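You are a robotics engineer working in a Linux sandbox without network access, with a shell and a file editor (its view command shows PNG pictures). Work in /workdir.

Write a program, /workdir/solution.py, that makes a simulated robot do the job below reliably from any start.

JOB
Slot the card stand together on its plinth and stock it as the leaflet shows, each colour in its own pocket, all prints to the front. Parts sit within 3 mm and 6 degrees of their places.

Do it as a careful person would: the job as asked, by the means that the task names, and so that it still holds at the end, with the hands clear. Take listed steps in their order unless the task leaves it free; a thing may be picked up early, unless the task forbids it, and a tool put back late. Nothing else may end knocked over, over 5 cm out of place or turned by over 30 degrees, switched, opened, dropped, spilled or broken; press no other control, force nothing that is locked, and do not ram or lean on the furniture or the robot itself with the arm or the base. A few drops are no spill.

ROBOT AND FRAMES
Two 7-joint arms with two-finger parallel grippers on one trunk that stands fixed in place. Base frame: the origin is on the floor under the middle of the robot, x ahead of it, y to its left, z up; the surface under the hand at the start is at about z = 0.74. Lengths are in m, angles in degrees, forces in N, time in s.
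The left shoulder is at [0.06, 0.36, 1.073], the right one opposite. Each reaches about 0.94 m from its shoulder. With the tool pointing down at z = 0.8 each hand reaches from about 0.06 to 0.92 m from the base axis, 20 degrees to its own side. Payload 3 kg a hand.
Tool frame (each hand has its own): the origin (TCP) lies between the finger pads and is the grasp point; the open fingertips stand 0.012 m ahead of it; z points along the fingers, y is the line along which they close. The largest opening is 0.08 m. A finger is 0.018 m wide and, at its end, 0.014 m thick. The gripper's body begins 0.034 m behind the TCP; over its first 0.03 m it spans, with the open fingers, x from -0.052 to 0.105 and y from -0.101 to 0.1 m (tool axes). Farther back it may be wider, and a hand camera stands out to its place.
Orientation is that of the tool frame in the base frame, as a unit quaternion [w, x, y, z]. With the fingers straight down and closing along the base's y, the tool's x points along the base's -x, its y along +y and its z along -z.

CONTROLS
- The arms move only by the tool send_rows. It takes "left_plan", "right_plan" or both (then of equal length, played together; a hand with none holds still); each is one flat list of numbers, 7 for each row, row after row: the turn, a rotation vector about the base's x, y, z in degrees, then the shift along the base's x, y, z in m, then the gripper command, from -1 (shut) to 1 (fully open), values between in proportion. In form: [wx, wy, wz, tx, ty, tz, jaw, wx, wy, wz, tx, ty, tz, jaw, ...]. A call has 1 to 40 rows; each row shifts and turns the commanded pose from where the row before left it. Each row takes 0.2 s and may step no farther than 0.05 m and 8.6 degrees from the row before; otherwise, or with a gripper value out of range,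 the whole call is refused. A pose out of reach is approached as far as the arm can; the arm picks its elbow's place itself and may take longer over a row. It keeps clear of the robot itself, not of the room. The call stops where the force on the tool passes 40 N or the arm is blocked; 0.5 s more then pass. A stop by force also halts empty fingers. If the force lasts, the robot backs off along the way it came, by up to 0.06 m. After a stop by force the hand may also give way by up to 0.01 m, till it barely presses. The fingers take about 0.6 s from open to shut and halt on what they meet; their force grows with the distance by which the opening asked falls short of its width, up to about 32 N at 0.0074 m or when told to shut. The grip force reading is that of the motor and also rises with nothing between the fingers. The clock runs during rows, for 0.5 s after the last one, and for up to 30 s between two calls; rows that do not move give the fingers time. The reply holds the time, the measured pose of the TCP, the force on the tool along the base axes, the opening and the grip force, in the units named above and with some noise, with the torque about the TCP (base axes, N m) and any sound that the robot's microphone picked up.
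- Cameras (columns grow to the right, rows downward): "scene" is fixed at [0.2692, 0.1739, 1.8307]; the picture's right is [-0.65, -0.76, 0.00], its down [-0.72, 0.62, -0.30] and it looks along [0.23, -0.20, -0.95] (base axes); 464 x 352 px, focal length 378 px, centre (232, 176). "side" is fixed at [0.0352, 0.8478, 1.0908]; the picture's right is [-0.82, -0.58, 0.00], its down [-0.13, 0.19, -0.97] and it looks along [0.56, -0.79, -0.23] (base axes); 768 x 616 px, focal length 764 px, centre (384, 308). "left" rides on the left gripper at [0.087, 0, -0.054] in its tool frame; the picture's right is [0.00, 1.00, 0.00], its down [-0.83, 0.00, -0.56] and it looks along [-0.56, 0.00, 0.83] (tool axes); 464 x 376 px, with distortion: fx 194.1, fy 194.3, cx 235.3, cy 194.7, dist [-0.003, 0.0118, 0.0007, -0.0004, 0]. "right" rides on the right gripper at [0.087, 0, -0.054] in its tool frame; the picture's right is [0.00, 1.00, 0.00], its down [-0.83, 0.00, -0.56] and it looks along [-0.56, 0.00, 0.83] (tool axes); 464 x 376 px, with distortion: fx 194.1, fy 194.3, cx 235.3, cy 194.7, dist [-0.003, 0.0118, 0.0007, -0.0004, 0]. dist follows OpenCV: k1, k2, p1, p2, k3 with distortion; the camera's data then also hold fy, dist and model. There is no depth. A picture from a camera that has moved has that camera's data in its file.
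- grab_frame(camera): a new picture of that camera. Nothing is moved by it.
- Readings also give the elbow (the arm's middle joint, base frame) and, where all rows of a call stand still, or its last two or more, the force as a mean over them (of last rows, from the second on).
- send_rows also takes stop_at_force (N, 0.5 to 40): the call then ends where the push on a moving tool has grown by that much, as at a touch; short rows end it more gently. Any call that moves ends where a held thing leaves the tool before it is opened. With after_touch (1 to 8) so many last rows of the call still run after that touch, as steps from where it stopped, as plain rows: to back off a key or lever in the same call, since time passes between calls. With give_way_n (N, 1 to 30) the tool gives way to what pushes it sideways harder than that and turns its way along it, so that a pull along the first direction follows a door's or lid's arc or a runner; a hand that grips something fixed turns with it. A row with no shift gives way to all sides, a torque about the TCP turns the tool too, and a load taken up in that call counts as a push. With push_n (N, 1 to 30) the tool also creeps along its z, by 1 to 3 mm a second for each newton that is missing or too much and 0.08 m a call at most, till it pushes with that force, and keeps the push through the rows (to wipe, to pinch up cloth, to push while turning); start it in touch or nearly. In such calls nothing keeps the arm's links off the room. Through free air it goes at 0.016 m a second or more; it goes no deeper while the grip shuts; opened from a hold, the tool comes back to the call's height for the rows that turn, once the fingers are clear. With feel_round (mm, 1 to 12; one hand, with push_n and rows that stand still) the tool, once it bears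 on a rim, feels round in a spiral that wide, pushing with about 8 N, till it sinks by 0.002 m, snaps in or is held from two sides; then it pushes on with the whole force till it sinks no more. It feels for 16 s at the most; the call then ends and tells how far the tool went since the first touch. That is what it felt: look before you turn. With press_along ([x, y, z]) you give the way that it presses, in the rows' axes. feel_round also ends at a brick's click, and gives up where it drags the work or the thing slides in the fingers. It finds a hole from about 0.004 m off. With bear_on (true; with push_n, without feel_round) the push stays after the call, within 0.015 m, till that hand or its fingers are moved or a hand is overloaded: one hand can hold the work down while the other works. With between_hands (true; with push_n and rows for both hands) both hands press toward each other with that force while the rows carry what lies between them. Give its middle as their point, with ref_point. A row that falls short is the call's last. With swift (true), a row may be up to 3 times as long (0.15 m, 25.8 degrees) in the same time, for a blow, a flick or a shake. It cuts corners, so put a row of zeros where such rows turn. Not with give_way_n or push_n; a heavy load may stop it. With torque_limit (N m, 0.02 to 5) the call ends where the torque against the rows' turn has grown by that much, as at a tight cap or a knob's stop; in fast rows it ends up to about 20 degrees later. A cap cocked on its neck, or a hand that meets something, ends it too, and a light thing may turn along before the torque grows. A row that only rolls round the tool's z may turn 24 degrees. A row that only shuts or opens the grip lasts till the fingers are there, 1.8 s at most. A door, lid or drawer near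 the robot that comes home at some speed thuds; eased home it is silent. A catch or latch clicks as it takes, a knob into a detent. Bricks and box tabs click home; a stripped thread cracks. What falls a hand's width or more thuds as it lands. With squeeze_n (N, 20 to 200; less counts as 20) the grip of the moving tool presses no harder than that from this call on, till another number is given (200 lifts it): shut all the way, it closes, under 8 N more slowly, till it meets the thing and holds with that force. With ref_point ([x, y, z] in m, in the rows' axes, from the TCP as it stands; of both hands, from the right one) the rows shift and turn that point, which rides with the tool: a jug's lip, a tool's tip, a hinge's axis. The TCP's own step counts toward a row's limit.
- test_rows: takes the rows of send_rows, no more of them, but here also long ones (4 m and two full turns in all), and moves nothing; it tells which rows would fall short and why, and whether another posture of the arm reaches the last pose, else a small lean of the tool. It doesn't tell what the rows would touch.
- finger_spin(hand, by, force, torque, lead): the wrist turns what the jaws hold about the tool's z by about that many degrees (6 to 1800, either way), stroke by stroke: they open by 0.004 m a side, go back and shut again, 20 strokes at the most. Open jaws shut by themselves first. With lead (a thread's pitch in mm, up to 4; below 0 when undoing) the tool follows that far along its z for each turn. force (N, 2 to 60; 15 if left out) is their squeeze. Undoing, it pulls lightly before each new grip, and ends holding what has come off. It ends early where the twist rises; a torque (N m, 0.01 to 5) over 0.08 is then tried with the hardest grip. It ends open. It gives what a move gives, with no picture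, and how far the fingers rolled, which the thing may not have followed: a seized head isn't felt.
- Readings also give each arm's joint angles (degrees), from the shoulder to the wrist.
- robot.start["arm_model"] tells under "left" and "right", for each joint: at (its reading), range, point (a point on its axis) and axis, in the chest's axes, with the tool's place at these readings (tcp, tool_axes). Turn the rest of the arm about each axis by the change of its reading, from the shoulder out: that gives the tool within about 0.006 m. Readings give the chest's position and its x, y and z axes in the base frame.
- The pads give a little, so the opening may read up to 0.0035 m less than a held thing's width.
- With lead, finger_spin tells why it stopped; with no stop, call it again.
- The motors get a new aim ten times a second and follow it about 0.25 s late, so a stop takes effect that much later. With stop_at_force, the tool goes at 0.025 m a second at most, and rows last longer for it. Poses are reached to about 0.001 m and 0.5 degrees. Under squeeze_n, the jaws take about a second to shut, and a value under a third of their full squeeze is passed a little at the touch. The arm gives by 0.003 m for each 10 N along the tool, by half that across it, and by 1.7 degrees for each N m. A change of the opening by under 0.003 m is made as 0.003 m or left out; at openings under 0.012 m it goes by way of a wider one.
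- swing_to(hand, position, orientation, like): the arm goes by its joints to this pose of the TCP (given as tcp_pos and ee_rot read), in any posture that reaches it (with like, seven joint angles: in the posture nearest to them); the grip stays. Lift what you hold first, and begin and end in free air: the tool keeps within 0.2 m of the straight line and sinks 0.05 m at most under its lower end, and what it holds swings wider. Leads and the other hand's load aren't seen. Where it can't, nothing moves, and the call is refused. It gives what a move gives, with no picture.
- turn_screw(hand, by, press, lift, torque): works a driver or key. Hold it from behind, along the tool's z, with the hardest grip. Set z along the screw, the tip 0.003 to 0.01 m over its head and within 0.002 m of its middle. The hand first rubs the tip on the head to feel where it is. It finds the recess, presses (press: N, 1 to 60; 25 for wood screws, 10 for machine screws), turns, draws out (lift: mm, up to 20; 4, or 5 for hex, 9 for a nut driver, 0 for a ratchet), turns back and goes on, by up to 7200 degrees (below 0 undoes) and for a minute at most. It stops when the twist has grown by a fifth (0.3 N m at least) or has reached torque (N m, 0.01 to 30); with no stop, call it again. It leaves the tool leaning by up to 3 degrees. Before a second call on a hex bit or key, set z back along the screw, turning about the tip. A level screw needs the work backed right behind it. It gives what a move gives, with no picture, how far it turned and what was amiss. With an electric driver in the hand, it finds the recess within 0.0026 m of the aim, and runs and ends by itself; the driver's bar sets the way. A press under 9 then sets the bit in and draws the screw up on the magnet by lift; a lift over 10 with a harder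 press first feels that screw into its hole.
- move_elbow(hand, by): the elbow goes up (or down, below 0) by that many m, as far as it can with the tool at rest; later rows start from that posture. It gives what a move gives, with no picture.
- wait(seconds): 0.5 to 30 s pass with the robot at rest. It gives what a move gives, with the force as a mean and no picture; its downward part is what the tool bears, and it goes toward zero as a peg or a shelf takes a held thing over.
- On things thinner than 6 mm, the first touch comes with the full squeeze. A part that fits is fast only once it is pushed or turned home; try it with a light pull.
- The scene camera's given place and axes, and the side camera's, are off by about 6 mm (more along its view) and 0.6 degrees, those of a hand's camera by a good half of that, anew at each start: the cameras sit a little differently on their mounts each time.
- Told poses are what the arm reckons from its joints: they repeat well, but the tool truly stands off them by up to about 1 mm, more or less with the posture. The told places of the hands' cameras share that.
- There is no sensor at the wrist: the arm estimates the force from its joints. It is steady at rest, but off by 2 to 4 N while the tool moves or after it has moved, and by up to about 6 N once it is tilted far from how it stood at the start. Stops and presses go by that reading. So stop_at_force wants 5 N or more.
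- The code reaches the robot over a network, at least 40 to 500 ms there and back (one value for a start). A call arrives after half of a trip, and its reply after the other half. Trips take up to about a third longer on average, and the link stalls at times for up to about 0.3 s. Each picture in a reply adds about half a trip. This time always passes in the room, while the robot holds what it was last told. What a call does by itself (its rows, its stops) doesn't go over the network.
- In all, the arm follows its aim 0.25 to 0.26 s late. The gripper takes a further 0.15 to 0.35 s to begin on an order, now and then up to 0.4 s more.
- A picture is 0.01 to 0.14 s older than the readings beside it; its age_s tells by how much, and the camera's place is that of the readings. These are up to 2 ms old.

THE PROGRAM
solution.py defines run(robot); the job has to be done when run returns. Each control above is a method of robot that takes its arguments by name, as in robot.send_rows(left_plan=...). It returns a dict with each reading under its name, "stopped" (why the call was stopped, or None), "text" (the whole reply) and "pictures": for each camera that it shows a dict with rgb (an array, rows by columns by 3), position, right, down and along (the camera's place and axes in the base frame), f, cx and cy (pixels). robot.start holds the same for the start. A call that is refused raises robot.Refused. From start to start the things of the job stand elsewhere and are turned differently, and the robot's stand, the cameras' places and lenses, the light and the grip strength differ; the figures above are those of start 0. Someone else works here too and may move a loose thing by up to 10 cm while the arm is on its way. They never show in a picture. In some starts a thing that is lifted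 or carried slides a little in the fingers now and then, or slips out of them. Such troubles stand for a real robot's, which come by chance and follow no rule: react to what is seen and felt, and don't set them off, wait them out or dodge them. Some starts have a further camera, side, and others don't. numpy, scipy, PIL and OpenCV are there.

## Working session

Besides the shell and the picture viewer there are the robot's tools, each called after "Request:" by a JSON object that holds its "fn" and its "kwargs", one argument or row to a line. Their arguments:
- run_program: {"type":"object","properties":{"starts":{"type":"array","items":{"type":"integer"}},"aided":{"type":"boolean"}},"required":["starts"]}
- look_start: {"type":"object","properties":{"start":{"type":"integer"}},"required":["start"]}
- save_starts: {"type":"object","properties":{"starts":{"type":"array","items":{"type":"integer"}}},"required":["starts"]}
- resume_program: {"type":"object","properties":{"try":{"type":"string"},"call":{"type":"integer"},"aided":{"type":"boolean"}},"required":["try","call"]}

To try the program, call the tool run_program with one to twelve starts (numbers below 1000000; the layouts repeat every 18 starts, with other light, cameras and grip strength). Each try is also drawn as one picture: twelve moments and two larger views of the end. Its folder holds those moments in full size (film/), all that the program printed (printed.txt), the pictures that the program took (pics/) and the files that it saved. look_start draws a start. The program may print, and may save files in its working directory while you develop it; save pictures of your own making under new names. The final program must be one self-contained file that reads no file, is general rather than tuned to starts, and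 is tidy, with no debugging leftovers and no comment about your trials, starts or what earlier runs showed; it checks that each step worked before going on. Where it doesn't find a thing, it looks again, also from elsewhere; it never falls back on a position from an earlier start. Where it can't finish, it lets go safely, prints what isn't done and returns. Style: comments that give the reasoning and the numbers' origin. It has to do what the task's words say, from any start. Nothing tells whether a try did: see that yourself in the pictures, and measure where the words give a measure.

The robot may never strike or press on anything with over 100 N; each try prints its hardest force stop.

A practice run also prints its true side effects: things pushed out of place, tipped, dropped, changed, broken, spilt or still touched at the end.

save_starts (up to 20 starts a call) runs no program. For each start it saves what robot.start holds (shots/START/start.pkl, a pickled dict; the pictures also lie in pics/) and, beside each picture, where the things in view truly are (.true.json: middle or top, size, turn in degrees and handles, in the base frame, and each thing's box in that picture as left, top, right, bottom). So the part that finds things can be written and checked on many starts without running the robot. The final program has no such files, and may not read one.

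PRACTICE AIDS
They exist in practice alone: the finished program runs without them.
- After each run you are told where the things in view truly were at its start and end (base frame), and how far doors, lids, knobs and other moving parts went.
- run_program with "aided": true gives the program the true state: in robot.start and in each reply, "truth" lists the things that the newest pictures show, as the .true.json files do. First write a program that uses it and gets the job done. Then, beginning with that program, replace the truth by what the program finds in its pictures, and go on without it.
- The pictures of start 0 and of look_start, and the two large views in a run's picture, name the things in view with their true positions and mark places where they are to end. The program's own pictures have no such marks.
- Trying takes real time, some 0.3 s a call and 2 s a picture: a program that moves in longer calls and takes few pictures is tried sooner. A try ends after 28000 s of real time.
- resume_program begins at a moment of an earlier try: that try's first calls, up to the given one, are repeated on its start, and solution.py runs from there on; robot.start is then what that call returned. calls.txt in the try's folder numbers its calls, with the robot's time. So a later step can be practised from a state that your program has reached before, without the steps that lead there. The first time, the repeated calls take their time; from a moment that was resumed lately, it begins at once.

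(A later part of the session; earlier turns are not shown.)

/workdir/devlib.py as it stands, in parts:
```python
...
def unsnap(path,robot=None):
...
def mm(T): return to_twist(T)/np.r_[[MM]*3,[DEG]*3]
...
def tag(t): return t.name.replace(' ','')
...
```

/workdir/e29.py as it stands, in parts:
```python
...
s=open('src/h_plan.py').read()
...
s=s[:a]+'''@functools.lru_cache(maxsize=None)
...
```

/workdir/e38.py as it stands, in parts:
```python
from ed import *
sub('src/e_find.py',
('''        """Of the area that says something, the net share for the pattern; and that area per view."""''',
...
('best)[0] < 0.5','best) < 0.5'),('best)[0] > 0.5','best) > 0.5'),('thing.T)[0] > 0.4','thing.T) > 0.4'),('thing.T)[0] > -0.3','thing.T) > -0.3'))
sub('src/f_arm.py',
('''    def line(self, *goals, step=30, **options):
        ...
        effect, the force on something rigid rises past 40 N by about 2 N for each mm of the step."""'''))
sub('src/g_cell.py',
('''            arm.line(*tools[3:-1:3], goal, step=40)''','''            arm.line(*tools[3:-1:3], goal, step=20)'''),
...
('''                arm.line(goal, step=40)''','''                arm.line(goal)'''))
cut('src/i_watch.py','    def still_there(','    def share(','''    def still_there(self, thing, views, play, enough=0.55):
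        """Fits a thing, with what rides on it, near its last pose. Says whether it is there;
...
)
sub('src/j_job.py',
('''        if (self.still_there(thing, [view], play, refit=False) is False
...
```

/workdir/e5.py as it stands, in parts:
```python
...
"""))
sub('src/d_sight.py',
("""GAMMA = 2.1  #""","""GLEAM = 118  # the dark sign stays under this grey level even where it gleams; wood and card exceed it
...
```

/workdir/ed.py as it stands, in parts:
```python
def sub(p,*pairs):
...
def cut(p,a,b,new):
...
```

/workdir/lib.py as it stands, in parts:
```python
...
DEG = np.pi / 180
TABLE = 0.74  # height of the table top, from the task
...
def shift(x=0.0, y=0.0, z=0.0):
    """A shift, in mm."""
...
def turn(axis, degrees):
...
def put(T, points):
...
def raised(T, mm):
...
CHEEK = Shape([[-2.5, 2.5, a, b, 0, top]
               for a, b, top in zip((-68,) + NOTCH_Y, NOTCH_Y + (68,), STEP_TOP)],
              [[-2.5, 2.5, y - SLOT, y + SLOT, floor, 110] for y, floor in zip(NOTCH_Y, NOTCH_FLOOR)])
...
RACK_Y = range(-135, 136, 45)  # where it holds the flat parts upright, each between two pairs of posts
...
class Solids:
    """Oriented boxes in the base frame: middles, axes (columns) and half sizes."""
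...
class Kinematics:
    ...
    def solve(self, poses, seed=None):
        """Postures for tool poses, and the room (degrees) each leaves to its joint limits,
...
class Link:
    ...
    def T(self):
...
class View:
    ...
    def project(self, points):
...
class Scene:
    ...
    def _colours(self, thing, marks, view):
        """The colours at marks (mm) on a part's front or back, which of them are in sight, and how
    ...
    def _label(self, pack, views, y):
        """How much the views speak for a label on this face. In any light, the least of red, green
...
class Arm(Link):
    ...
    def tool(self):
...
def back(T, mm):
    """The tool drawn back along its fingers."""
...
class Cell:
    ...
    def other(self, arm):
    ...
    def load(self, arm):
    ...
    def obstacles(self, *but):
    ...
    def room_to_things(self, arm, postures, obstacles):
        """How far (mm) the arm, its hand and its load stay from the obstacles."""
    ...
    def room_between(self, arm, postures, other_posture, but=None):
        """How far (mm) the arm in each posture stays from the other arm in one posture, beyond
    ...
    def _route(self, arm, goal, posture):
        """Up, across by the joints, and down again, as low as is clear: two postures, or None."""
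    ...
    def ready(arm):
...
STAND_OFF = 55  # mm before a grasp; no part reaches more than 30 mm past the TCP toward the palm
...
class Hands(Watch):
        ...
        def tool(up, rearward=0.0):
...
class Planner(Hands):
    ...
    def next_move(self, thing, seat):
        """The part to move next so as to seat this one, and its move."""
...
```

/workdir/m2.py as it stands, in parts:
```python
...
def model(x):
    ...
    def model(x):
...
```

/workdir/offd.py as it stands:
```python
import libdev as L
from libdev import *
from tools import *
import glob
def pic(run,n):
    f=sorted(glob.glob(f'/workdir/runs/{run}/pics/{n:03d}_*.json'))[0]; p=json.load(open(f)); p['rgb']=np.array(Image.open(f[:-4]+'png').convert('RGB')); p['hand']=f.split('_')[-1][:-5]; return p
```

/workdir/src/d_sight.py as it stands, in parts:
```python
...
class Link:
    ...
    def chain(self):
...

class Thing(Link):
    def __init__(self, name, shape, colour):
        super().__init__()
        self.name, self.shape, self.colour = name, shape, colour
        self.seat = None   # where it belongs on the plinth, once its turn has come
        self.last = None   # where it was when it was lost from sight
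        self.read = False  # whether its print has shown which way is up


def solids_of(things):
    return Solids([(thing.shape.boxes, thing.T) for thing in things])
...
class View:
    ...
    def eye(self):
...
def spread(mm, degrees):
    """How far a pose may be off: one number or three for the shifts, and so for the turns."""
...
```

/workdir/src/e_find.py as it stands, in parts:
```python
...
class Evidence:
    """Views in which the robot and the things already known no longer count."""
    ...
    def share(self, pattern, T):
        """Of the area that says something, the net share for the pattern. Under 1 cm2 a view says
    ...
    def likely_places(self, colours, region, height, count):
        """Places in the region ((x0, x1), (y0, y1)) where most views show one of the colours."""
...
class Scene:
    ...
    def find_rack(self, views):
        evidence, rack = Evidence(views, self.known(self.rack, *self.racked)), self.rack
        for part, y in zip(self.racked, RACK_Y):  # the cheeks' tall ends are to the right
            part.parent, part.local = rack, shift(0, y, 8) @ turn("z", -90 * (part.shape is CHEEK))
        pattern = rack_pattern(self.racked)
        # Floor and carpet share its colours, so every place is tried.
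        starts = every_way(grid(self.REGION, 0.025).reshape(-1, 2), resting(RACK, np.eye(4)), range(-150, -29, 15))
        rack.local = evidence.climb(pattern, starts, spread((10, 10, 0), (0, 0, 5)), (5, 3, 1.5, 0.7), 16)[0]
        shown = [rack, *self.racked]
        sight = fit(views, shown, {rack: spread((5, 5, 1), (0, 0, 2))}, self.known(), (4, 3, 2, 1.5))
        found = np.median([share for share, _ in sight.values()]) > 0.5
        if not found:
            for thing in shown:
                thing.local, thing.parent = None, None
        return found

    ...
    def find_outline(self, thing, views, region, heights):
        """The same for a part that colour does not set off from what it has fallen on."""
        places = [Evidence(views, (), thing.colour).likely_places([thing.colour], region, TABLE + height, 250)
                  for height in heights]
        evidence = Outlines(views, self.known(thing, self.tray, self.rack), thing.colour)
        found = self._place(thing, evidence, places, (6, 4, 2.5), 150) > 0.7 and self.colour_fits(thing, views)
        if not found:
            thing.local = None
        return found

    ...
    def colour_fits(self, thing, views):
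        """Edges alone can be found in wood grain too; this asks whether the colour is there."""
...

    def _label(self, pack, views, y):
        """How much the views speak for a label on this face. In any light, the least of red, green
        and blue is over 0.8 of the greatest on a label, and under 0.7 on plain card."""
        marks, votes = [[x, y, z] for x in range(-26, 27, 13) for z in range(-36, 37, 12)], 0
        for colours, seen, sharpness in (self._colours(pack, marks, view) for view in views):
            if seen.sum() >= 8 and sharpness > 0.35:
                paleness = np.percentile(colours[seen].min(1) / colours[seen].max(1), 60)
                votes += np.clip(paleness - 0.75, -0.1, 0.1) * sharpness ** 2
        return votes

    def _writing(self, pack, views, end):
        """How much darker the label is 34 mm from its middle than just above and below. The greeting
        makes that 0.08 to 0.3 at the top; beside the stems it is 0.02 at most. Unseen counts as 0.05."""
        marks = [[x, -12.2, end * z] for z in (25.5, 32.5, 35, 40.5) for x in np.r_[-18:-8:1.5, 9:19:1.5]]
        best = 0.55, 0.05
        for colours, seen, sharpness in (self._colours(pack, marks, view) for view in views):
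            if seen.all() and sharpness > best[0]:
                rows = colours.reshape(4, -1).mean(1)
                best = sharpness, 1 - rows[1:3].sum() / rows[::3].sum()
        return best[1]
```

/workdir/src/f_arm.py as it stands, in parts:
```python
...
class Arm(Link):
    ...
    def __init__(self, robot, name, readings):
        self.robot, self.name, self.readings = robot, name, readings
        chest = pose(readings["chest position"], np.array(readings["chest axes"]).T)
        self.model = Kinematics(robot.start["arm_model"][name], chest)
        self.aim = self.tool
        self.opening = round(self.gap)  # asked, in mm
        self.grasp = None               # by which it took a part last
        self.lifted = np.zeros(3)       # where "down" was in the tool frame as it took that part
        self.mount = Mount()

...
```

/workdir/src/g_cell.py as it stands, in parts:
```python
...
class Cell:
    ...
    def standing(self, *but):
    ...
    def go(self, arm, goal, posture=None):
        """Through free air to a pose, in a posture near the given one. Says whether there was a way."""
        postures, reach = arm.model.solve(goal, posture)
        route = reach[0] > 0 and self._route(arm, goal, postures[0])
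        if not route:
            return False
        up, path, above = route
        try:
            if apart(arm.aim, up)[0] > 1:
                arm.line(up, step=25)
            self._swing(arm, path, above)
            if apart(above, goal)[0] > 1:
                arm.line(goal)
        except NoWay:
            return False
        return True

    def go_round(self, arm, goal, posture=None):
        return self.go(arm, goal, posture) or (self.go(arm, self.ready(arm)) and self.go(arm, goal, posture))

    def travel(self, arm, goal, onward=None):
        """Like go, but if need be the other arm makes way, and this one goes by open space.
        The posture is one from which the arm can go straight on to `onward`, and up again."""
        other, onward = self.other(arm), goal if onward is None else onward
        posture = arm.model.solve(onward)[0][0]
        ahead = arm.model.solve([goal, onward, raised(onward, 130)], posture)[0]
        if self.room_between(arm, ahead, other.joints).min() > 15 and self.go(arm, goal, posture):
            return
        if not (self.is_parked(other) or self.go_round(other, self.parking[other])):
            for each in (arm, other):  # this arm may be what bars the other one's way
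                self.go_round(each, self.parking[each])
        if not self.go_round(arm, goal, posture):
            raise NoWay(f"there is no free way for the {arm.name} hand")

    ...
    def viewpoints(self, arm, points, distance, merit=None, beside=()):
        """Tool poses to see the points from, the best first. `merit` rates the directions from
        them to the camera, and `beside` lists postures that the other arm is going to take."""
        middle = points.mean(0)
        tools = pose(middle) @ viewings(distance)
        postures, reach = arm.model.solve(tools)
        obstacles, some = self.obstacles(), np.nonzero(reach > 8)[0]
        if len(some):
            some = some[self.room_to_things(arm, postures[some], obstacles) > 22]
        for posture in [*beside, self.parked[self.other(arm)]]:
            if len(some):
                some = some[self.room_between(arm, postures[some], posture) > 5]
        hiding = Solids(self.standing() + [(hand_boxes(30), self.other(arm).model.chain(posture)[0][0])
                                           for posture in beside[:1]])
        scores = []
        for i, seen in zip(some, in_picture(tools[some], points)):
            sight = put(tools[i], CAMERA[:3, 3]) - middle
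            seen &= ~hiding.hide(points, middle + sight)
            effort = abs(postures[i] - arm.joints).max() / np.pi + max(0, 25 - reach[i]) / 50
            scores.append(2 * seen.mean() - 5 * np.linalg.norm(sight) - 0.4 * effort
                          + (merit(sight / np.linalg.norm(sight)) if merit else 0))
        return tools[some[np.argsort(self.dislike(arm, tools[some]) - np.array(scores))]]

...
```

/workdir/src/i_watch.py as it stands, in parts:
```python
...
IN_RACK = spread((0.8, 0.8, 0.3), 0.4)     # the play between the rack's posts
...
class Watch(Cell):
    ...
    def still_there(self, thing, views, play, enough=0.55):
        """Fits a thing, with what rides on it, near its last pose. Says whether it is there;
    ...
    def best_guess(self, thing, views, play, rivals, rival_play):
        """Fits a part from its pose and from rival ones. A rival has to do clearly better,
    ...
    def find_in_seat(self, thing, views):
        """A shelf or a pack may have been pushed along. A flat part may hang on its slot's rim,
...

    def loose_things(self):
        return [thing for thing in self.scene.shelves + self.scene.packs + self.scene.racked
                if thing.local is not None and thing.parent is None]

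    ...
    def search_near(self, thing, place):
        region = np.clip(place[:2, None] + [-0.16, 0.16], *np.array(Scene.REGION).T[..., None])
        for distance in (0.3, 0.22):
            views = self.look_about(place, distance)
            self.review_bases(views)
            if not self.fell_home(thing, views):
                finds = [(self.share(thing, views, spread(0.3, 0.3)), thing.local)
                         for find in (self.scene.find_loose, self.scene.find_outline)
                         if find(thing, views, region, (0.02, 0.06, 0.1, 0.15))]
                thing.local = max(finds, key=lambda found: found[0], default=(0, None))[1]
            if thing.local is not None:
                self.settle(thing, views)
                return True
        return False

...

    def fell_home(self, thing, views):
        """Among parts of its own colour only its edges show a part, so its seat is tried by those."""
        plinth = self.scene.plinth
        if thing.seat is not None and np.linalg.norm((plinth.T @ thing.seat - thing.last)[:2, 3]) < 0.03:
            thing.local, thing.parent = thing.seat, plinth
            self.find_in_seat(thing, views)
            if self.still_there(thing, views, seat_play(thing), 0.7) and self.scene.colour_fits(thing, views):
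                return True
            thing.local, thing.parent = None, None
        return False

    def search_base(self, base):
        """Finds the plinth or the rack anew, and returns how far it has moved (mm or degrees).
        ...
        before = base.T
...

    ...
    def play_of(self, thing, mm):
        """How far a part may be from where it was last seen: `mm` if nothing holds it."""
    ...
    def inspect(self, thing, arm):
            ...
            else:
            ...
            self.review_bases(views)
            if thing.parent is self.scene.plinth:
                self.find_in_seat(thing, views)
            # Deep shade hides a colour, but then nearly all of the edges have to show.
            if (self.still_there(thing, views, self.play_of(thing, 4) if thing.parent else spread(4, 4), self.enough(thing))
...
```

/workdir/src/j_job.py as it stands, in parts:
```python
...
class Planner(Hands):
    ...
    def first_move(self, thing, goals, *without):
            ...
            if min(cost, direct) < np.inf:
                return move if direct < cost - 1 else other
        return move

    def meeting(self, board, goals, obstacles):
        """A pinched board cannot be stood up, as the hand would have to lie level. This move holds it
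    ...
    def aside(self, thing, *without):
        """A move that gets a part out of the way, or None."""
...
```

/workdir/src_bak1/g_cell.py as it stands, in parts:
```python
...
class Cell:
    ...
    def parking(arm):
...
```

View /workdir/v/a.png

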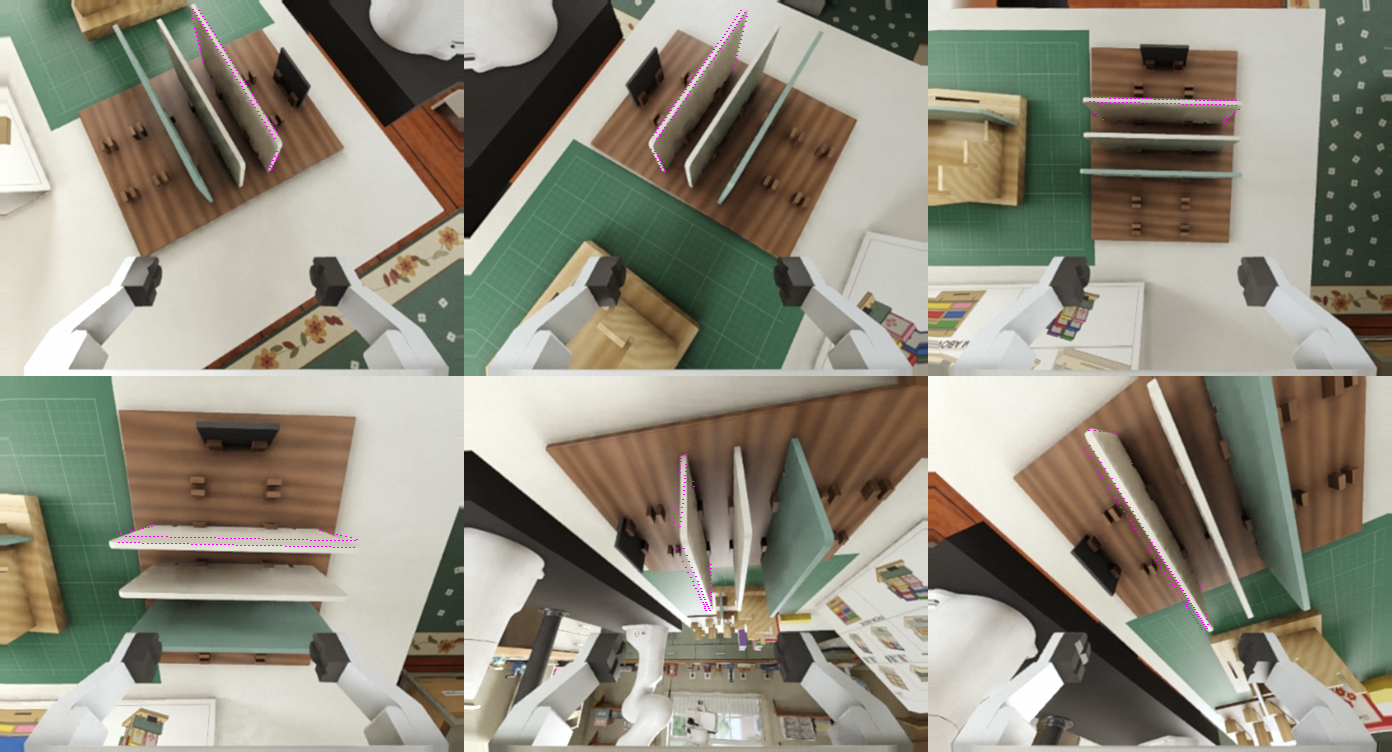

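```bash
cd /workdir && grep -v -E "swing|send_" runs/060_start145/log.txt | awk -F'[][]' '$2>=469 && $2<=540' | grep -v -E "fit . (rack|plinth|(red|green|blue|purple) pack)" | cut -c1-150 | head -70; ls runs/060_start145/*.pkl | tail -22 | awk -F/ '{print $3}' | tr '\n' ' '
```

```text
[469]     fit 3 pink pack:1.00/227 | pink pack[-0.34 -1.07  0.3  -0.09 -0.53  1.  ]
[469]    FIND pink pack True (array([ 652.59, -610.57,  751.86]), array([-0.,  1.,  0.]))
[469]     fit 3 pink pack:1.00/227 | pink pack[-0.  0.  0. -0. -0.  0.]
[469]     fit 3 pink pack:1.00/227 | pink pack[-0.75 -1.37  0.15 -1.58  0.24 -0.26]
[469]    FIND outline pink pack True (array([ 652.59, -610.58,  751.86]), array([-0.,  1.,  0.]))
[469]     fit 3 pink pack:1.00/227 | pink pack[-0.   -0.    0.   -0.01 -0.   -0.  ]
[473]     fit 2 pink pack:0.99/278 | pink pack[-0.18 -0.1   0.52  0.46 -0.02 -0.1 ]
[473]     writing pink pack 1 0.0
[473]     writing pink pack -1 0.0
[475]     fit 3 pink pack:0.98/429 | pink pack[-0.02 -0.12 -0.49 -0.09  0.04  0.1 ]
[475]     writing pink pack 1 -0.0
[475]     writing pink pack -1 0.0
[477]     fit 4 pink pack:0.99/555 | pink pack[ 0.05 -0.04 -0.   -0.1  -0.01  0.  ]
[477]     writing pink pack 1 -0.0
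[477]     writing pink pack -1 0.0
[477]   LABEL pink pack False 2 -0.0
[477]   pick pink pack right cost 5.7 w 76 open 80 at [ 0. -9. 40.] dir [ 0.    0.87 -0.5 ] lean [-0.01 -0.51 -0.86]
[479]     fit 1 pink pack:1.00/126 | pink pack[-0.11  1.12 -0.22  0.57  0.01 -0.63]
[479]     fit 5 pink pack:0.99/682 | pink pack[-0.02  0.09 -0.01 -0.02 -0.03  0.  ]
[484]   SETDOWN pink pack [ 0.73 -0.45  0.79] [0. 0. 1.]
[488]   RIVAL pink pack [ 0.67 -0.58 -0.01 -2.72 -0.02  0.2 ]
[492] ADVANCE pink pack
[492]   inspect pink pack right
[496]     fit 2 pink pack:0.93/187 | pink pack[-1.44  3.77  0.5   0.13 -0.09  0.51]
[496]     writing pink pack 1 -0.01
[496]     writing pink pack -1 -0.0
[498]     fit 3 pink pack:0.95/313 | pink pack[ 0.05  0.02 -0.27 -0.14  0.02  0.34]
[498]     writing pink pack 1 0.0
[498]     writing pink pack -1 0.0
[500]     fit 4 pink pack:0.96/407 | pink pack[ 0.    0.03  0.02 -0.02  0.03  0.05]
[500]     writing pink pack 1 0.0
[500]     writing pink pack -1 0.0
[500]   LABEL pink pack False 2 1.0
[500]   pick pink pack right cost 2.3 w 24 open 42 at [ 0.   0.  49.5] dir [-0.  0. -1.] lean [ 0.  0. -1.]
[502]     fit 1 pink pack:0.89/80 | pink pack[-0.82 -0.24 -1.07  0.01  0.07 -0.05]
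[502]     fit 5 pink pack:0.95/487 | pink pack[-0.04 -0.04  0.02  0.07 -0.05 -0.02]
[507]   heights (np.int64(66), np.int64(30))
[519]    REL pink pack [-0.11  0.11 81.06 -0.8  -0.02 -0.22] eye [-200.29    1.75  264.06]
[523]    REL pink pack [ 0.17 -1.1  38.22 -0.1  -0.03 -0.16] eye [-200.37    1.99  263.86]
[529]    REL pink pack [ 0.13 -1.1  -0.01 -0.15  0.14  0.01] eye [-200.35    1.86  264.09]
[529]     writing pink pack 1 0.05
[529]     writing pink pack -1 0.05
[532]     fit 3 pink pack:0.99/156 | pink pack[ 0.22  0.38 -0.12  0.41 -0.12  0.1 ]
[532]     writing pink pack 1 0.05
[532]     writing pink pack -1 0.05
[536]     fit 4 pink pack:0.98/216 | pink pack[ 0.16 -0.3   0.04 -0.35 -0.04  0.05]
[536]     writing pink pack 1 0.02
[536]     writing pink pack -1 0.05
[536]   LABEL pink pack True 2 -1.0
[536] ADVANCE pink pack
[536] TROUBLE in next_move : there is no way to grasp the pink pack
[536]   inspect pink pack right
[540]     fit 2 pink pack:0.98/145 | pink pack[-0.06  0.05  0.03 -0.07 -0.1  -0.01]
[540]     writing pink pack 1 0.05
[540]     writing pink pack -1 0.05
[540]   LABEL pink pack True 0 -1.0
[540] TROUBLE in next_move : there is no way to grasp the pink pack
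[540] RECOVER
[540] ADVANCE pink pack
[540] TROUBLE in next_move : there is no way to grasp the pink pack
[540]   inspect pink pack right
s0500_i_pinkpack.pkl s0519_m_pinkpack.pkl s0523_m_pinkpack.pkl s0529_m_pinkpack.pkl s0536_adv_pinkpack.pkl s0540_adv_pinkpack.pkl s0540_i_pinkpack.pkl s0540_rec.pkl s0544_adv_pinkpack.pkl s0544_i_pinkpack.pkl s0544_rec.pkl s0548_adv_pinkpack.pkl s0548_i_pinkpack.pkl s0548_rec.pkl s0552_adv_pinkpack.pkl s0552_i_pinkpack.pkl s0552_rec.pkl s0556_adv_pinkpack.pkl s0556_i_pinkpack.pkl s0556_rec.pkl s0560_i_pinkpack.pkl s0560_rec.pkl 
```

```bash
cd /workdir && cat > t132.py <<'E'
from offd import *
import sys
L.note=lambda *a:None
ims=[]
for a in sys.argv[1:]:
    run,call=a.split(':')
    f=[x for x in sorted(glob.glob(f'runs/{run}/s{int(call):04d}_i_*.pkl'))][0]
    J,V=unsnap(f); S=J.scene; t=next(x for x in S.things if tag(x)==f.split('_i_')[1][:-4]); row=[]
    for v in V[:4]:
        c=v.project(t.T[:3,3]).round().astype(int); im=cv2.getRectSubPix(np.clip(v.rgb,0,255).astype(np.uint8),(170,170),tuple(map(float,c)))
        row.append(cv2.resize(im,None,fx=2,fy=2,interpolation=cv2.INTER_CUBIC))
        print(a,'label',round(S._label(t,[v],12.2),3),round(S._label(t,[v],-12.2),3))
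    while len(row)<4: row.append(0*row[0])
    ims.append(np.hstack(row))
Image.fromarray(np.vstack(ims)).save('v/a.png')
E
python t132.py 060_start145:477 060_start145:500 060_start145:540
```

```text
060_start145:477 label 0 0.017
060_start145:477 label 0 0.012
060_start145:477 label 0 0.019
060_start145:477 label 0 0.016
060_start145:500 label 0 0.034
060_start145:500 label 0 0
060_start145:500 label 0 0.037
060_start145:500 label 0 0.028
060_start145:540 label -0.01 0
060_start145:540 label 0 0
```

View /workdir/v/a.png

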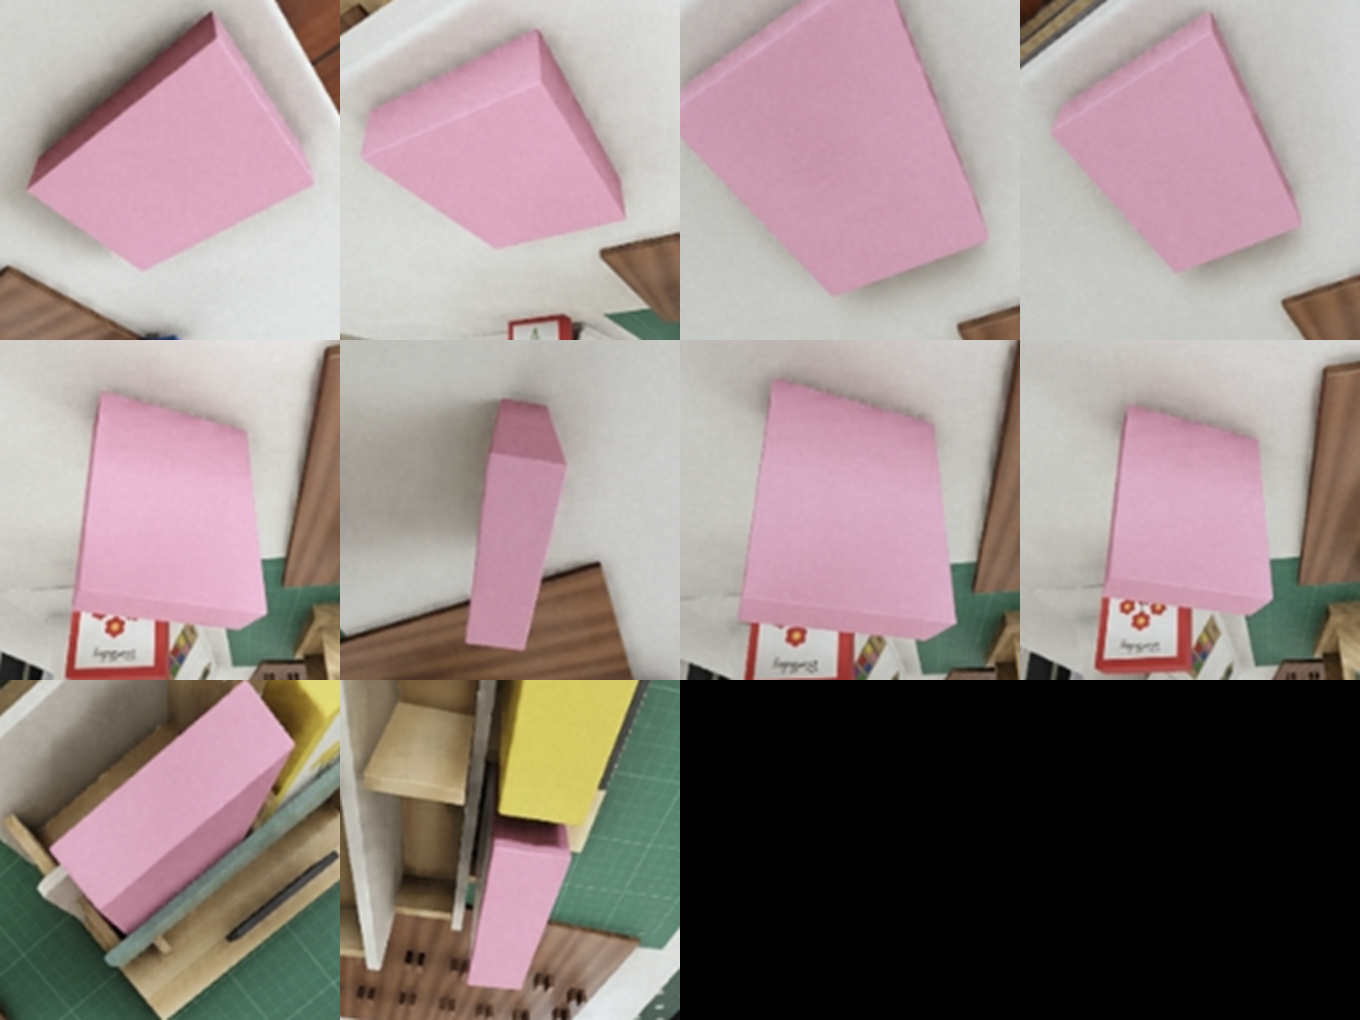

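```bash
cd /workdir && cat > t133.py <<'E'
# dataset of pack faces: colours on a grid over both faces
from offd import *
import sys
L.note=lambda *a:None
out=[]
xs=np.arange(-35,36,2.5); zs=np.arange(-46.5,47,3.)
for pat in sys.argv[2:]:
  for f in sorted(glob.glob(f'runs/{pat}*/s*_i_*pack.pkl')+glob.glob(f'runs/{pat}*/s*_m_*pack.pkl')):
    try: J,V=unsnap(f)
    except Exception as e: continue
    S=J.scene; t=next(x for x in S.things if tag(x)==f.split('_')[-1][:-4])
    if t.local is None: continue
    for k,v in enumerate(V):
        for y in (-12.2,12.2):
            c,seen,sh=S._colours(t,[[x,y,z] for z in zs for x in xs],v)
            if sh>.3 and seen.sum()>60: out.append(dict(f=f[5:],k=k,y=y,col=t.colour,read=t.read,c=c.reshape(len(zs),len(xs),3).astype(np.float32),seen=seen.reshape(len(zs),len(xs)),sh=sh))
pickle.dump(out,open(sys.argv[1],'wb')); print(len(out))
E
time (python t133.py /tmp/f1.pkl 060 038 > /tmp/o1.txt & python t133.py /tmp/f2.pkl 056 036 > /tmp/o2.txt; wait); cat /tmp/o1.txt /tmp/o2.txt; grep -E "^\[(39[5-9]|40[0-2]|42[89]|43[0-4])\]" runs/060_start151/log.txt | grep -v fit | cut -c1-170; ls runs/060_start151/*.pkl | tail -22 | awk -F/ '{print $3}' | tr '\n' ' '
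```

```text
566
667
[395]     darkness 0.94
[395]     contrast 0.39
[395]     contrast 0.15
[395]     contrast 0.07
[395]     contrast 0.15
[395]   pick price sign right cost 4.3 w 70 open 80 at [ 0. -9. 34.] dir [ 0.    0.28 -0.96] lean [ 0.27  0.06 -0.96]
[396]   REFUSED swing_to it found no way there; nothing moved
[397]    send_ r 10  t 733.3 [291.5 284.9 838.7] F [0.1, 0.5, 0.6] gap 79.6  right hand out of reach, approached as far as the arm can:row 9 (row 9: the arm would meet th
[398]    swing r 0  t 735.5 [ 522.4  -37.9 1005.4] F [-0.1, 0.9, -0.3] gap 79.6 
[399]    swing r 0  t 737.6 [ 449.8 -360.3 1100.6] F [0.1, 1.6, 0.2] gap 79.6 
[400]    swing r 0  t 740.3 [ 530.6  -45.2 1016.3] F [0.9, 2.0, 0.0] gap 79.6 
[401]   REFUSED swing_to it found no way there; nothing moved
[402]    send_ r 27  t 746.5 [297.4 283.3 837.9] F [1.0, 0.9, -0.3] gap 79.6  right hand out of reach, approached as far as the arm can:row 27 (row 27: the arm would meet
[402] TROUBLE in pick : there is no free way for the right hand
[402] RECOVER
[402] ADVANCE price sign
[402]   inspect price sign right
[428]    send_ r 19  t 817.1 [197.3 153.9 796.6] F [1.2, 3.5, -0.9] gap 80.0 
[429]     darkness 0.95
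[429]     contrast 0.38
[429]     contrast 0.07
[429]     contrast 0.08
[429]     contrast 0.02
[429]   pick price sign right cost 2.2 w 70 open 80 at [ 0.  0. 34.] dir [-0.    0.57 -0.82] lean [ 0.3  -0.51 -0.81]
[429] TROUBLE in pick : there is no free way for the right hand
[429] RECOVER
[429] ADVANCE price sign
[429]   inspect price sign right
[430]    swing r 0  t 823.6 [347.9  85.4 891.7] F [-0.3, -0.8, 1.2] gap 80.0 
[432]   REFUSED swing_to it found no way there; nothing moved
[433]    send_ r 19  t 828.9 [198.5 153.3 795.7] F [0.2, 2.4, -1.2] gap 80.0 
[434]     darkness 0.95
[434]     contrast 0.38
[434]     contrast 0.06
[434]     contrast 0.06
[434]     contrast 0.02
[434]   pick price sign right cost 4.6 w 70 open 80 at [ 0.  0. 34.] dir [-0.    0.71 -0.71] lean [ 0.36 -0.62 -0.69]
[434] TROUBLE in pick : there is no free way for the right hand
[434] RECOVER
[434] ADVANCE price sign
[434]   inspect price sign right
s0395_i_pricesign.pkl s0402_adv_pricesign.pkl s0402_rec.pkl s0409_i_pricesign.pkl s0424_adv_pricesign.pkl s0429_adv_pricesign.pkl s0429_i_pricesign.pkl s0429_rec.pkl s0434_adv_pricesign.pkl s0434_i_pricesign.pkl s0434_rec.pkl s0439_adv_pricesign.pkl s0439_i_pricesign.pkl s0439_rec.pkl s0449_i_pricesign.pkl s0452_adv_pricesign.pkl s0452_rec.pkl s0458_adv_pricesign.pkl s0458_i_pricesign.pkl s0458_rec.pkl s0463_i_pricesign.pkl s0463_rec.pkl 
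real	1m5.327s
user	1m51.104s
sys	0m4.344s
```

```bash
cd /workdir && cat > t134.py <<'E'
import pickle,numpy as np,collections
np.set_printoptions(precision=2,suppress=True,linewidth=200)
D=pickle.load(open('/tmp/f1.pkl','rb'))+pickle.load(open('/tmp/f2.pkl','rb'))
xs=np.arange(-35,36,2.5); zs=np.arange(-46.5,47,3.); X,Z=np.meshgrid(xs,zs)
inner=(abs(X)<=27)&(abs(Z)<=37); mid=(abs(X)<=33)&(abs(Z)<=44)
R=collections.defaultdict(list)
for d in D:
    if d['sh']<.35 or (d['seen']&inner).sum()<.23*inner.sum(): continue
    if '060_start145' in d['f'] and d['col']=='pink': lab=False
    elif not d['read']: continue
    else: lab=d['y']<0
    p=d['c'].min(2)/d['c'].max(2); s=d['seen']; g=np.log(d['c'][...,1])
    d['old']=np.percentile(p[s&inner],60)
    d['sp']=np.subtract(*np.percentile(p[s],[80,5]))
    d['spi']=np.subtract(*np.percentile(p[s&mid],[80,4]))
    # roughness: local change of the green channel between neighbouring marks
    b=s[:,1:]&s[:,:-1]&inner[:,1:]; d['ro']=np.percentile(abs(np.diff(g,axis=1))[b],90)
    d['lab']=lab; R[d['col']=='pink',lab].append(d)
for k,v in sorted(R.items()):
    print('pink' if k[0] else 'rest','label' if k[1] else 'plain',len(v))
    for f in ('old','sp','spi','ro'): print('   ',f,np.percentile([d[f] for d in v],[0,1,5,25,50,75,95,99,100]))
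pickle.dump(dict(R),open('/tmp/R.pkl','wb'))
E
python t134.py
```

```text
rest plain 415
    old [0.25 0.27 0.28 0.32 0.36 0.47 0.57 0.63 0.67]
    sp [0.01 0.02 0.02 0.04 0.05 0.09 0.15 0.22 0.28]
    spi [0.01 0.02 0.02 0.04 0.05 0.08 0.14 0.21 0.25]
    ro [0.01 0.01 0.02 0.03 0.06 0.09 0.18 0.26 0.47]
rest label 417
    old [0.74 0.82 0.85 0.93 0.96 0.98 0.99 0.99 0.99]
    sp [0.16 0.21 0.31 0.41 0.49 0.6  0.67 0.7  0.73]
    spi [0.16 0.18 0.25 0.36 0.46 0.58 0.67 0.69 0.73]
    ro [0.03 0.05 0.09 0.19 0.28 0.38 0.64 0.81 0.91]
pink plain 91
    old [0.45 0.47 0.53 0.58 0.63 0.69 0.77 0.79 0.83]
    sp [0.01 0.01 0.02 0.04 0.06 0.07 0.12 0.14 0.15]
    spi [0.01 0.01 0.02 0.04 0.05 0.07 0.12 0.14 0.15]
    ro [0.01 0.01 0.02 0.03 0.04 0.07 0.12 0.13 0.15]
pink label 104
    old [0.72 0.76 0.85 0.94 0.97 0.98 0.99 0.99 0.99]
    sp [0.14 0.14 0.16 0.22 0.28 0.32 0.37 0.42 0.43]
    spi [0.1  0.11 0.15 0.2  0.27 0.3  0.37 0.41 0.48]
    ro [0.07 0.09 0.12 0.19 0.26 0.31 0.4  0.46 0.49]
```

```bash
cd /workdir && cat > t135.py <<'E'
import pickle,numpy as np
np.set_printoptions(precision=2,suppress=True,linewidth=200)
R=pickle.load(open('/tmp/R.pkl','rb'))
xs=np.arange(-35,36,2.5); zs=np.arange(-46.5,47,3.); X,Z=np.meshgrid(xs,zs)
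def f(d,hi,lo,w,m):
    p=(d['c'].min(2)/d['c'].max(2))[d['seen']&m]; a,b=np.percentile(p,[hi,lo]); return a+w*(a-b)
for nm,m in (('all',X<99),('mid',(abs(X)<=33)&(abs(Z)<=44))):
  for hi,lo,w in ((75,5,1),(75,5,.5),(65,5,1),(80,10,1),(70,10,.6)):
    print(nm,hi,lo,w,*[('P' if k[0] else 'R')+('L' if k[1] else 'p')+str(np.percentile([f(d,hi,lo,w,m) for d in v],[0,1,5] if k[1] else [95,99,100])) for k,v in sorted(R.items())])
E
python t135.py; grep -E "^\[(397|402|428|433|45[0-2])\]" runs/060_start151/log.txt | grep -v fit | cut -c1-330; grep -E "^\[(41[7-9]|42[0-8])\]" runs/060_start151/log.txt | grep -v fit | cut -c1-130
```

```text
all 75 5 1 Rp[0.67 0.79 0.87] RL[1.12 1.15 1.23] Pp[0.85 0.88 0.88] PL[0.96 1.06 1.1 ]
all 75 5 0.5 Rp[0.62 0.73 0.77] RL[1.   1.04 1.07] Pp[0.81 0.83 0.86] PL[0.85 0.93 0.99]
all 65 5 1 Rp[0.63 0.72 0.77] RL[1.1  1.13 1.2 ] Pp[0.84 0.86 0.87] PL[0.92 1.02 1.08]
all 80 10 1 Rp[0.7  0.8  0.93] RL[1.07 1.09 1.17] Pp[0.84 0.87 0.89] PL[0.96 1.01 1.08]
all 70 10 0.6 Rp[0.61 0.71 0.74] RL[0.98 1.02 1.05] Pp[0.81 0.82 0.85] PL[0.84 0.89 0.97]
mid 75 5 1 Rp[0.66 0.75 0.81] RL[1.06 1.11 1.16] Pp[0.84 0.87 0.88] PL[0.97 1.03 1.08]
mid 75 5 0.5 Rp[0.62 0.71 0.73] RL[0.97 1.01 1.04] Pp[0.81 0.83 0.85] PL[0.85 0.91 0.98]
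mid 65 5 1 Rp[0.62 0.7  0.75] RL[1.03 1.08 1.14] Pp[0.83 0.86 0.87] PL[0.93 0.97 1.05]
mid 80 10 1 Rp[0.68 0.78 0.88] RL[1.04 1.07 1.12] Pp[0.84 0.87 0.89] PL[0.95 1.   1.04]
mid 70 10 0.6 Rp[0.61 0.69 0.73] RL[0.96 1.   1.03] Pp[0.81 0.82 0.85] PL[0.84 0.89 0.96]
[397]    send_ r 10  t 733.3 [291.5 284.9 838.7] F [0.1, 0.5, 0.6] gap 79.6  right hand out of reach, approached as far as the arm can:row 9 (row 9: the arm would meet the other arm; short by 0.004 m and 4.0 degrees)
[402]    send_ r 27  t 746.5 [297.4 283.3 837.9] F [1.0, 0.9, -0.3] gap 79.6  right hand out of reach, approached as far as the arm can:row 27 (row 27: the arm would meet the other arm; short by 0.007 m and 0.0 degrees)
[402] TROUBLE in pick : there is no free way for the right hand
[402] RECOVER
[402] ADVANCE price sign
[402]   inspect price sign right
[428]    send_ r 19  t 817.1 [197.3 153.9 796.6] F [1.2, 3.5, -0.9] gap 80.0 
[433]    send_ r 19  t 828.9 [198.5 153.3 795.7] F [0.2, 2.4, -1.2] gap 80.0 
[450]    swing l 0  t 875.1 [452.5 435.8 986.4] F [0.3, -0.5, 0.8] gap 79.8 
[451]    swing l 0  t 877.6 [ 228.6  722.6 1100.3] F [-0.4, -1.1, 1.0] gap 79.8 
[452]    swing l 0  t 881.8 [ 449.7  359.9 1100.2] F [-1.1, -0.6, 1.3] gap 79.8 
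[452] TROUBLE in pick : there is no free way for the left hand
[452] RECOVER
[452] ADVANCE price sign
[452]   inspect price sign right
[417]    send_ r 5  t 796.5 [315.1 292.4 825.5] F [0.5, 0.0, -0.2] gap 70.0 
[417]   SETDOWN price sign [0.34 0.11 0.74] [0. 0. 1.]
[418]    send_ r 2  t 797.7 [314.9 292.9 851.1] F [1.4, -0.1, 1.3] gap 70.0 
[419]    swing r 0  t 799.8 [335.5 105.3 868.4] F [-0.6, 0.9, 0.6] gap 70.0 
[420]    send_ r 5  t 801.4 [335.3 104.9 813.2] F [0.7, 0.2, 0.9] gap 70.0 
[421]    send_ r 1  t 802.3 [335.2 104.9 807.6] F [0.8, 1.1, 1.2] gap 70.0 
[422]    send_ r 19 {'stop_at_force': 9} t 806.6 [336.2 105.1 778.1] F [0.3, 0.4, 1.4] gap 70.0 stopped in row 19 (right hand): th
[423]    send_ r 1  t 807.8 [335.7 105.  778.1] F [0.1, 0.6, 1.0] gap 80.0 
[424]    send_ r 4  t 809.2 [334.8 105.1 832.9] F [0.5, 0.2, 1.2] gap 80.0 
[424] ADVANCE price sign
[424]   inspect price sign right
[425]    swing r 0  t 811.7 [347.2  85.7 891.8] F [-0.7, -0.1, 2.2] gap 80.0 
[427]   REFUSED swing_to it found no way there; nothing moved
[428]    send_ r 19  t 817.1 [197.3 153.9 796.6] F [1.2, 3.5, -0.9] gap 80.0 
```

```bash
cd /workdir && cat > t136.py <<'E'
from offd import *
import sys
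L.note=lambda *a:None
for a in sys.argv[1:]:
    run,call=a.split(':'); f=glob.glob(f'runs/{run}/s{int(call):04d}_i_*.pkl')[0]; J,V=unsnap(f); S=J.scene; t=S.sign
    m,mv=J.next_move(t,t.seat); arm=mv.arm; tool=t.T@mv.grasp.T; goal=back(tool,STAND_OFF)
    print(a,arm.name,'q',arm.joints/DEG,'tool',arm.tool[:3,3],'goal',goal[:3,3],'room now',J.room_to_things(arm,arm.joints,J.obstacles()),J.room_between(arm,arm.joints,J.other(arm).joints))
    post=arm.model.solve(tool)[0][0]; q,re=arm.model.solve(goal,post); print(' goal q',q/DEG,re,'room',J.room_to_things(arm,q,J.obstacles()),J.room_between(arm,q,J.other(arm).joints))
    lifts=[0,25,55,90,130,180,240]
    for T,seed in ((arm.aim,arm.joints),(goal,q[0])):
        P,re=arm.model.solve([raised(T,l) for l in lifts],seed); print('  reach',re,'things',J.room_to_things(arm,P,J.obstacles()),'other',J.room_between(arm,P,J.other(arm).joints))
    for nm,g in (('goal',goal),('ready',J.ready(arm)),('park',J.parking[arm])):
        print('  route',nm,J._route(arm,g,arm.model.solve(g,post if nm=='goal' else None)[0][0]) is not None)
E
python t136.py 060_start151:429 060_start151:439 060_start151:449
```

```text
060_start151:429 right q [ 99.5  38.6 -10.5 113.1 -49.9  65.6 -32.5] tool [0.2  0.15 0.8 ] goal [0.32 0.13 0.82] room now [38.62] [27.64]
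 goal q [[ 70.26  36.27  -0.11 105.31 -29.5   66.55 -31.42]] [62.73] room [33.37] [40.]
  reach [59.97 59.76 58.5  57.5  56.96 57.19 58.81] things [37.93 40.   40.   40.   40.   40.   40.  ] other [ 31.46  14.66  -3.82 -20.89 -32.43 -42.69 -86.74]
  reach [62.73 65.54 67.95 68.17 69.09 71.25 68.63] things [33.37 40.   40.   40.   40.   40.   40.  ] other [40.   40.   40.   40.   29.27 10.22  1.59]
  route goal False
  route ready False
  route park False
060_start151:439 right q [ 99.5  38.7 -10.5 113.1 -50.   65.6 -32.6] tool [0.2  0.15 0.8 ] goal [0.32 0.13 0.83] room now [37.52] [28.62]
 goal q [[114.59  42.39 -50.67 117.51  25.01  47.44 109.57]] [9.43] room [35.18] [40.]
  reach [59.88 59.86 58.6  57.59 57.04 57.27 58.88] things [37.64 40.   40.   40.   40.   40.   40.  ] other [ 31.24  14.47  -4.08 -21.23 -32.88 -42.7  -86.94]
  reach [9.43 8.79 7.94 6.87 5.6  4.06 2.58] things [35.18 40.   40.   40.   40.   40.   40.  ] other [40.   40.   40.   40.   35.71 26.65 22.7 ]
  route goal False
  route ready False
  route park False
060_start151:449 left q [  26.3   -9.4    3.2  164.8   67.2   31.6 -131.3] tool [0.35 0.16 0.88] goal [0.32 0.12 0.83] room now [40.] [-17.9]
 goal q [[  4.39   5.87  28.12 170.52 -22.23  -9.81  -5.15]] [3.48] room [34.72] [-58.34]
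  reach [ 9.23  8.06  7.45  7.82  9.64 13.39 19.59] things [40. 40. 40. 40. 40. 40. 40.] other [-17.96  -0.19  20.95  28.22  28.22  28.22  28.22]
  reach [ 3.48  7.69 -1.   -1.   -1.    7.59 13.17] things [34.72 40.   40.   40.   40.   40.   40.  ] other [-58.34 -31.49 -26.84 -21.34  28.22  28.22  28.22]
  route goal False
  route ready True
  route park True
```

```bash
cd /workdir && cat > e39.py <<'E'
from ed import *
cut('src/e_find.py','    def _label(','    def _writing(','''    def _label(self, pack, views, y):
        """How much the views speak for a label on this face. Paleness is the least of red, green and
        blue over the greatest. Plain pink can be as pale as a label in shade, but not paler in some
        places than in others: both together make 0.9 at most on plain card, and 1 or more on a label."""
        marks, votes = [[x, y, z] for x in range(-35, 36, 5) for z in range(-45, 46, 6)], 0
        for colours, seen, sharpness in (self._colours(pack, marks, view) for view in views):
            if seen.mean() >= 0.25 and sharpness > 0.35:
                pale, deep = np.percentile(colours[seen].min(1) / colours[seen].max(1), (75, 5))
                votes += np.clip(pale + (pale - deep) - 0.95, -0.1, 0.1) * sharpness ** 2
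        return votes

''')
sub('src/e_find.py',
('''            part.parent, part.local = rack, shift(0, y, 8) @ turn("z", -90 * (part.shape is CHEEK))
''','''            part.berth = shift(0, y, 8) @ turn("z", -90 * (part.shape is CHEEK))
            part.parent, part.local = rack, part.berth
'''),
('''        places = [Evidence(views, (), thing.colour).likely_places([thing.colour], region, TABLE + height, 250)
                  for height in heights]
''','''        count = 500 if thing.colour == "white" else 250  # on a white table, no place is likelier than another
        places = [Evidence(views, (), thing.colour).likely_places([thing.colour], region, TABLE + height, count)
                  for height in heights]
'''))
sub('src/d_sight.py',
('''class Thing(Link):
    def __init__(self, name, shape, colour):
        super().__init__()
        self.name, self.shape, self.colour = name, shape, colour
        self.seat = None   # where it belongs on the plinth, once its turn has come
        self.last = None   # where it was when it was lost from sight
        self.read = False  # whether its print has shown which way is up
''','''class Thing(Link):
    berth = None  # where it stood in the rack
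    seat = None   # where it belongs on the plinth, once its turn has come
    last = None   # where it was when it was lost from sight
    read = False  # whether its print has shown which way is up

    def __init__(self, name, shape, colour):
        super().__init__()
        self.name, self.shape, self.colour = name, shape, colour
'''))
cut('src/i_watch.py','    def fell_home(','    def search_base(','''    def fell_back(self, thing, views):
        """Among parts of its own colour only its edges show a part. So if it was lost over its seat
        or over its place in the rack, it is tried there by those."""
        scene = self.scene
        for base, place in ((scene.plinth, thing.seat), (scene.rack, thing.berth)):
            if place is not None and np.linalg.norm((base.T @ place - thing.last)[:2, 3]) < 0.04:
                thing.local, thing.parent = place, base
                self.find_in_place(thing, views)
                if self.still_there(thing, views, self.play_of(thing, 0), 0.7) and scene.colour_fits(thing, views):
                    return True
        thing.local, thing.parent = None, None
        return False

''')
sub('src/i_watch.py',('self.fell_home(','self.fell_back('),
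('''    def loose_things(''','''    def find_in_place(self, thing, views):
        """In the stand, or in the rack, whose posts let a part slide along and lean by 2 degrees."""
        if thing.parent is self.scene.plinth:
            self.find_in_seat(thing, views)
        elif thing.parent is self.scene.rack:
            along = int(thing.shape is CHEEK)
            rivals = [thing.berth @ turn("xy"[along], lean) @ shift(*mm * np.eye(3)[along])
                      for lean in (0, 2, -2) for mm in (0, 7, -7, 14, -14)]
            self.best_guess(thing, views, IN_RACK, rivals, spread((2, 2, 0.3), 0.7))

    def loose_things('''),
('''            if thing.parent is self.scene.plinth:
                self.find_in_seat(thing, views)
            # Deep''','''            self.find_in_place(thing, views)
            # Deep'''))
sub('src/j_job.py',
('''                return move if direct < cost - 1 else other
        return move
''','''                return move if direct < cost - 1 else other
        # A pocket leaves too little room to begin turning a pack over.
        return move or (self.aside(thing, *without) if thing.parent is self.scene.plinth else None)
'''))
sub('src/f_arm.py',
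('''        self.grasp = None               # by which it took a part last
''','''        self.came_from = self.joints    # the posture in which its last way through free air began
        self.grasp = None               # by which it took a part last
'''))
sub('src/g_cell.py',
('''        up, path, above = route
''','''        (up, path, above), arm.came_from = route, arm.joints
'''),
('''        return self.go(arm, goal, posture) or (self.go(arm, self.ready(arm)) and self.go(arm, goal, posture))
''','''        """Like go, but if need be by open space. Out of a corner there may be only the way that it came by."""
        if self.go(arm, goal, posture):
            return True
        if not self.go(arm, self.ready(arm)) and self.room_to_things(arm, arm.came_from, self.obstacles())[0] > 12:
            self.go(arm, arm.model.chain(arm.came_from)[0][0], arm.came_from)
            self.go(arm, self.ready(arm))
        return self.go(arm, goal, posture)
'''),
('''        """Like go, but if need be the other arm makes way, and this one goes by open space.
''','''        """Like go_round, but if need be the other arm makes way.
'''),
('''        hiding = Solids(self.standing()''','''        if len(some):  # from under the other arm's shoulder there would be no way up and out
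            above = arm.model.solve(raised(tools[some], 90), postures[some])[0]
            some = some[self.room_between(arm, above, self.parked[self.other(arm)]) > 0]
        hiding = Solids(self.standing()'''))
E
python e39.py && python build.py x4.py && cat > t137.py <<'E'
from offd import *
L.note=lambda *a:None
for c in (190,197):
    J,V=unsnap(f'runs/060_start152/s{c:04d}_about.pkl'); S=J.scene; t=S.boards[1]; t.berth=shift(0,RACK_Y[2],8)
    print(J.fell_back(t,V), t.local is not None and (mm(t.local),J.share(t,V,spread(.3,.3)))); t.local=t.parent=None
    t0=time.time(); print(' outline',S.find_outline(t,V,put(t.last,t.shape.middle)[:2,None]+[-.16,.16],(.02,.06,.1,.15)),time.time()-t0)
for c in (477,500,540):
    J,V=unsnap(f'runs/060_start145/s{c:04d}_i_pinkpack.pkl'); S=J.scene; t=S.packs[0]
    print(c,S._label(t,V,12.2),S._label(t,V,-12.2))
t0=time.time(); m,mv=J.next_move(t,t.seat); print(m.name,mv.arm.name,mv.goal[:3,3],mv.goal[2,:3],time.time()-t0)
t.local=t.seat@turn('z',180); t0=time.time(); m,mv=J.next_move(t,t.seat); print(m.name,mv.arm.name,mv.goal[:3,3],mv.goal[2,:3],time.time()-t0)
E
python t137.py
```

```text
True (array([  0.66, -44.62,   7.42,  -1.85,   0.02,   0.  ]), np.float64(0.9471830985915493))
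 outline False 9.78383469581604
True (array([  1.12, -44.67,   7.39,  -2.14,  -0.08,   0.01]), np.float64(0.9705014749262537))
 outline False 10.4769127368927
477 0 -0.40112690418770164
500 0 -0.27883779040757195
540 -0.01919590636753185 0
yellow pack left [0.68 0.05 0.79] [0. 0. 1.] 16.864747762680054
pink pack right [ 0.68 -0.19  0.79] [0. 0. 1.] 3.8426499366760254
```

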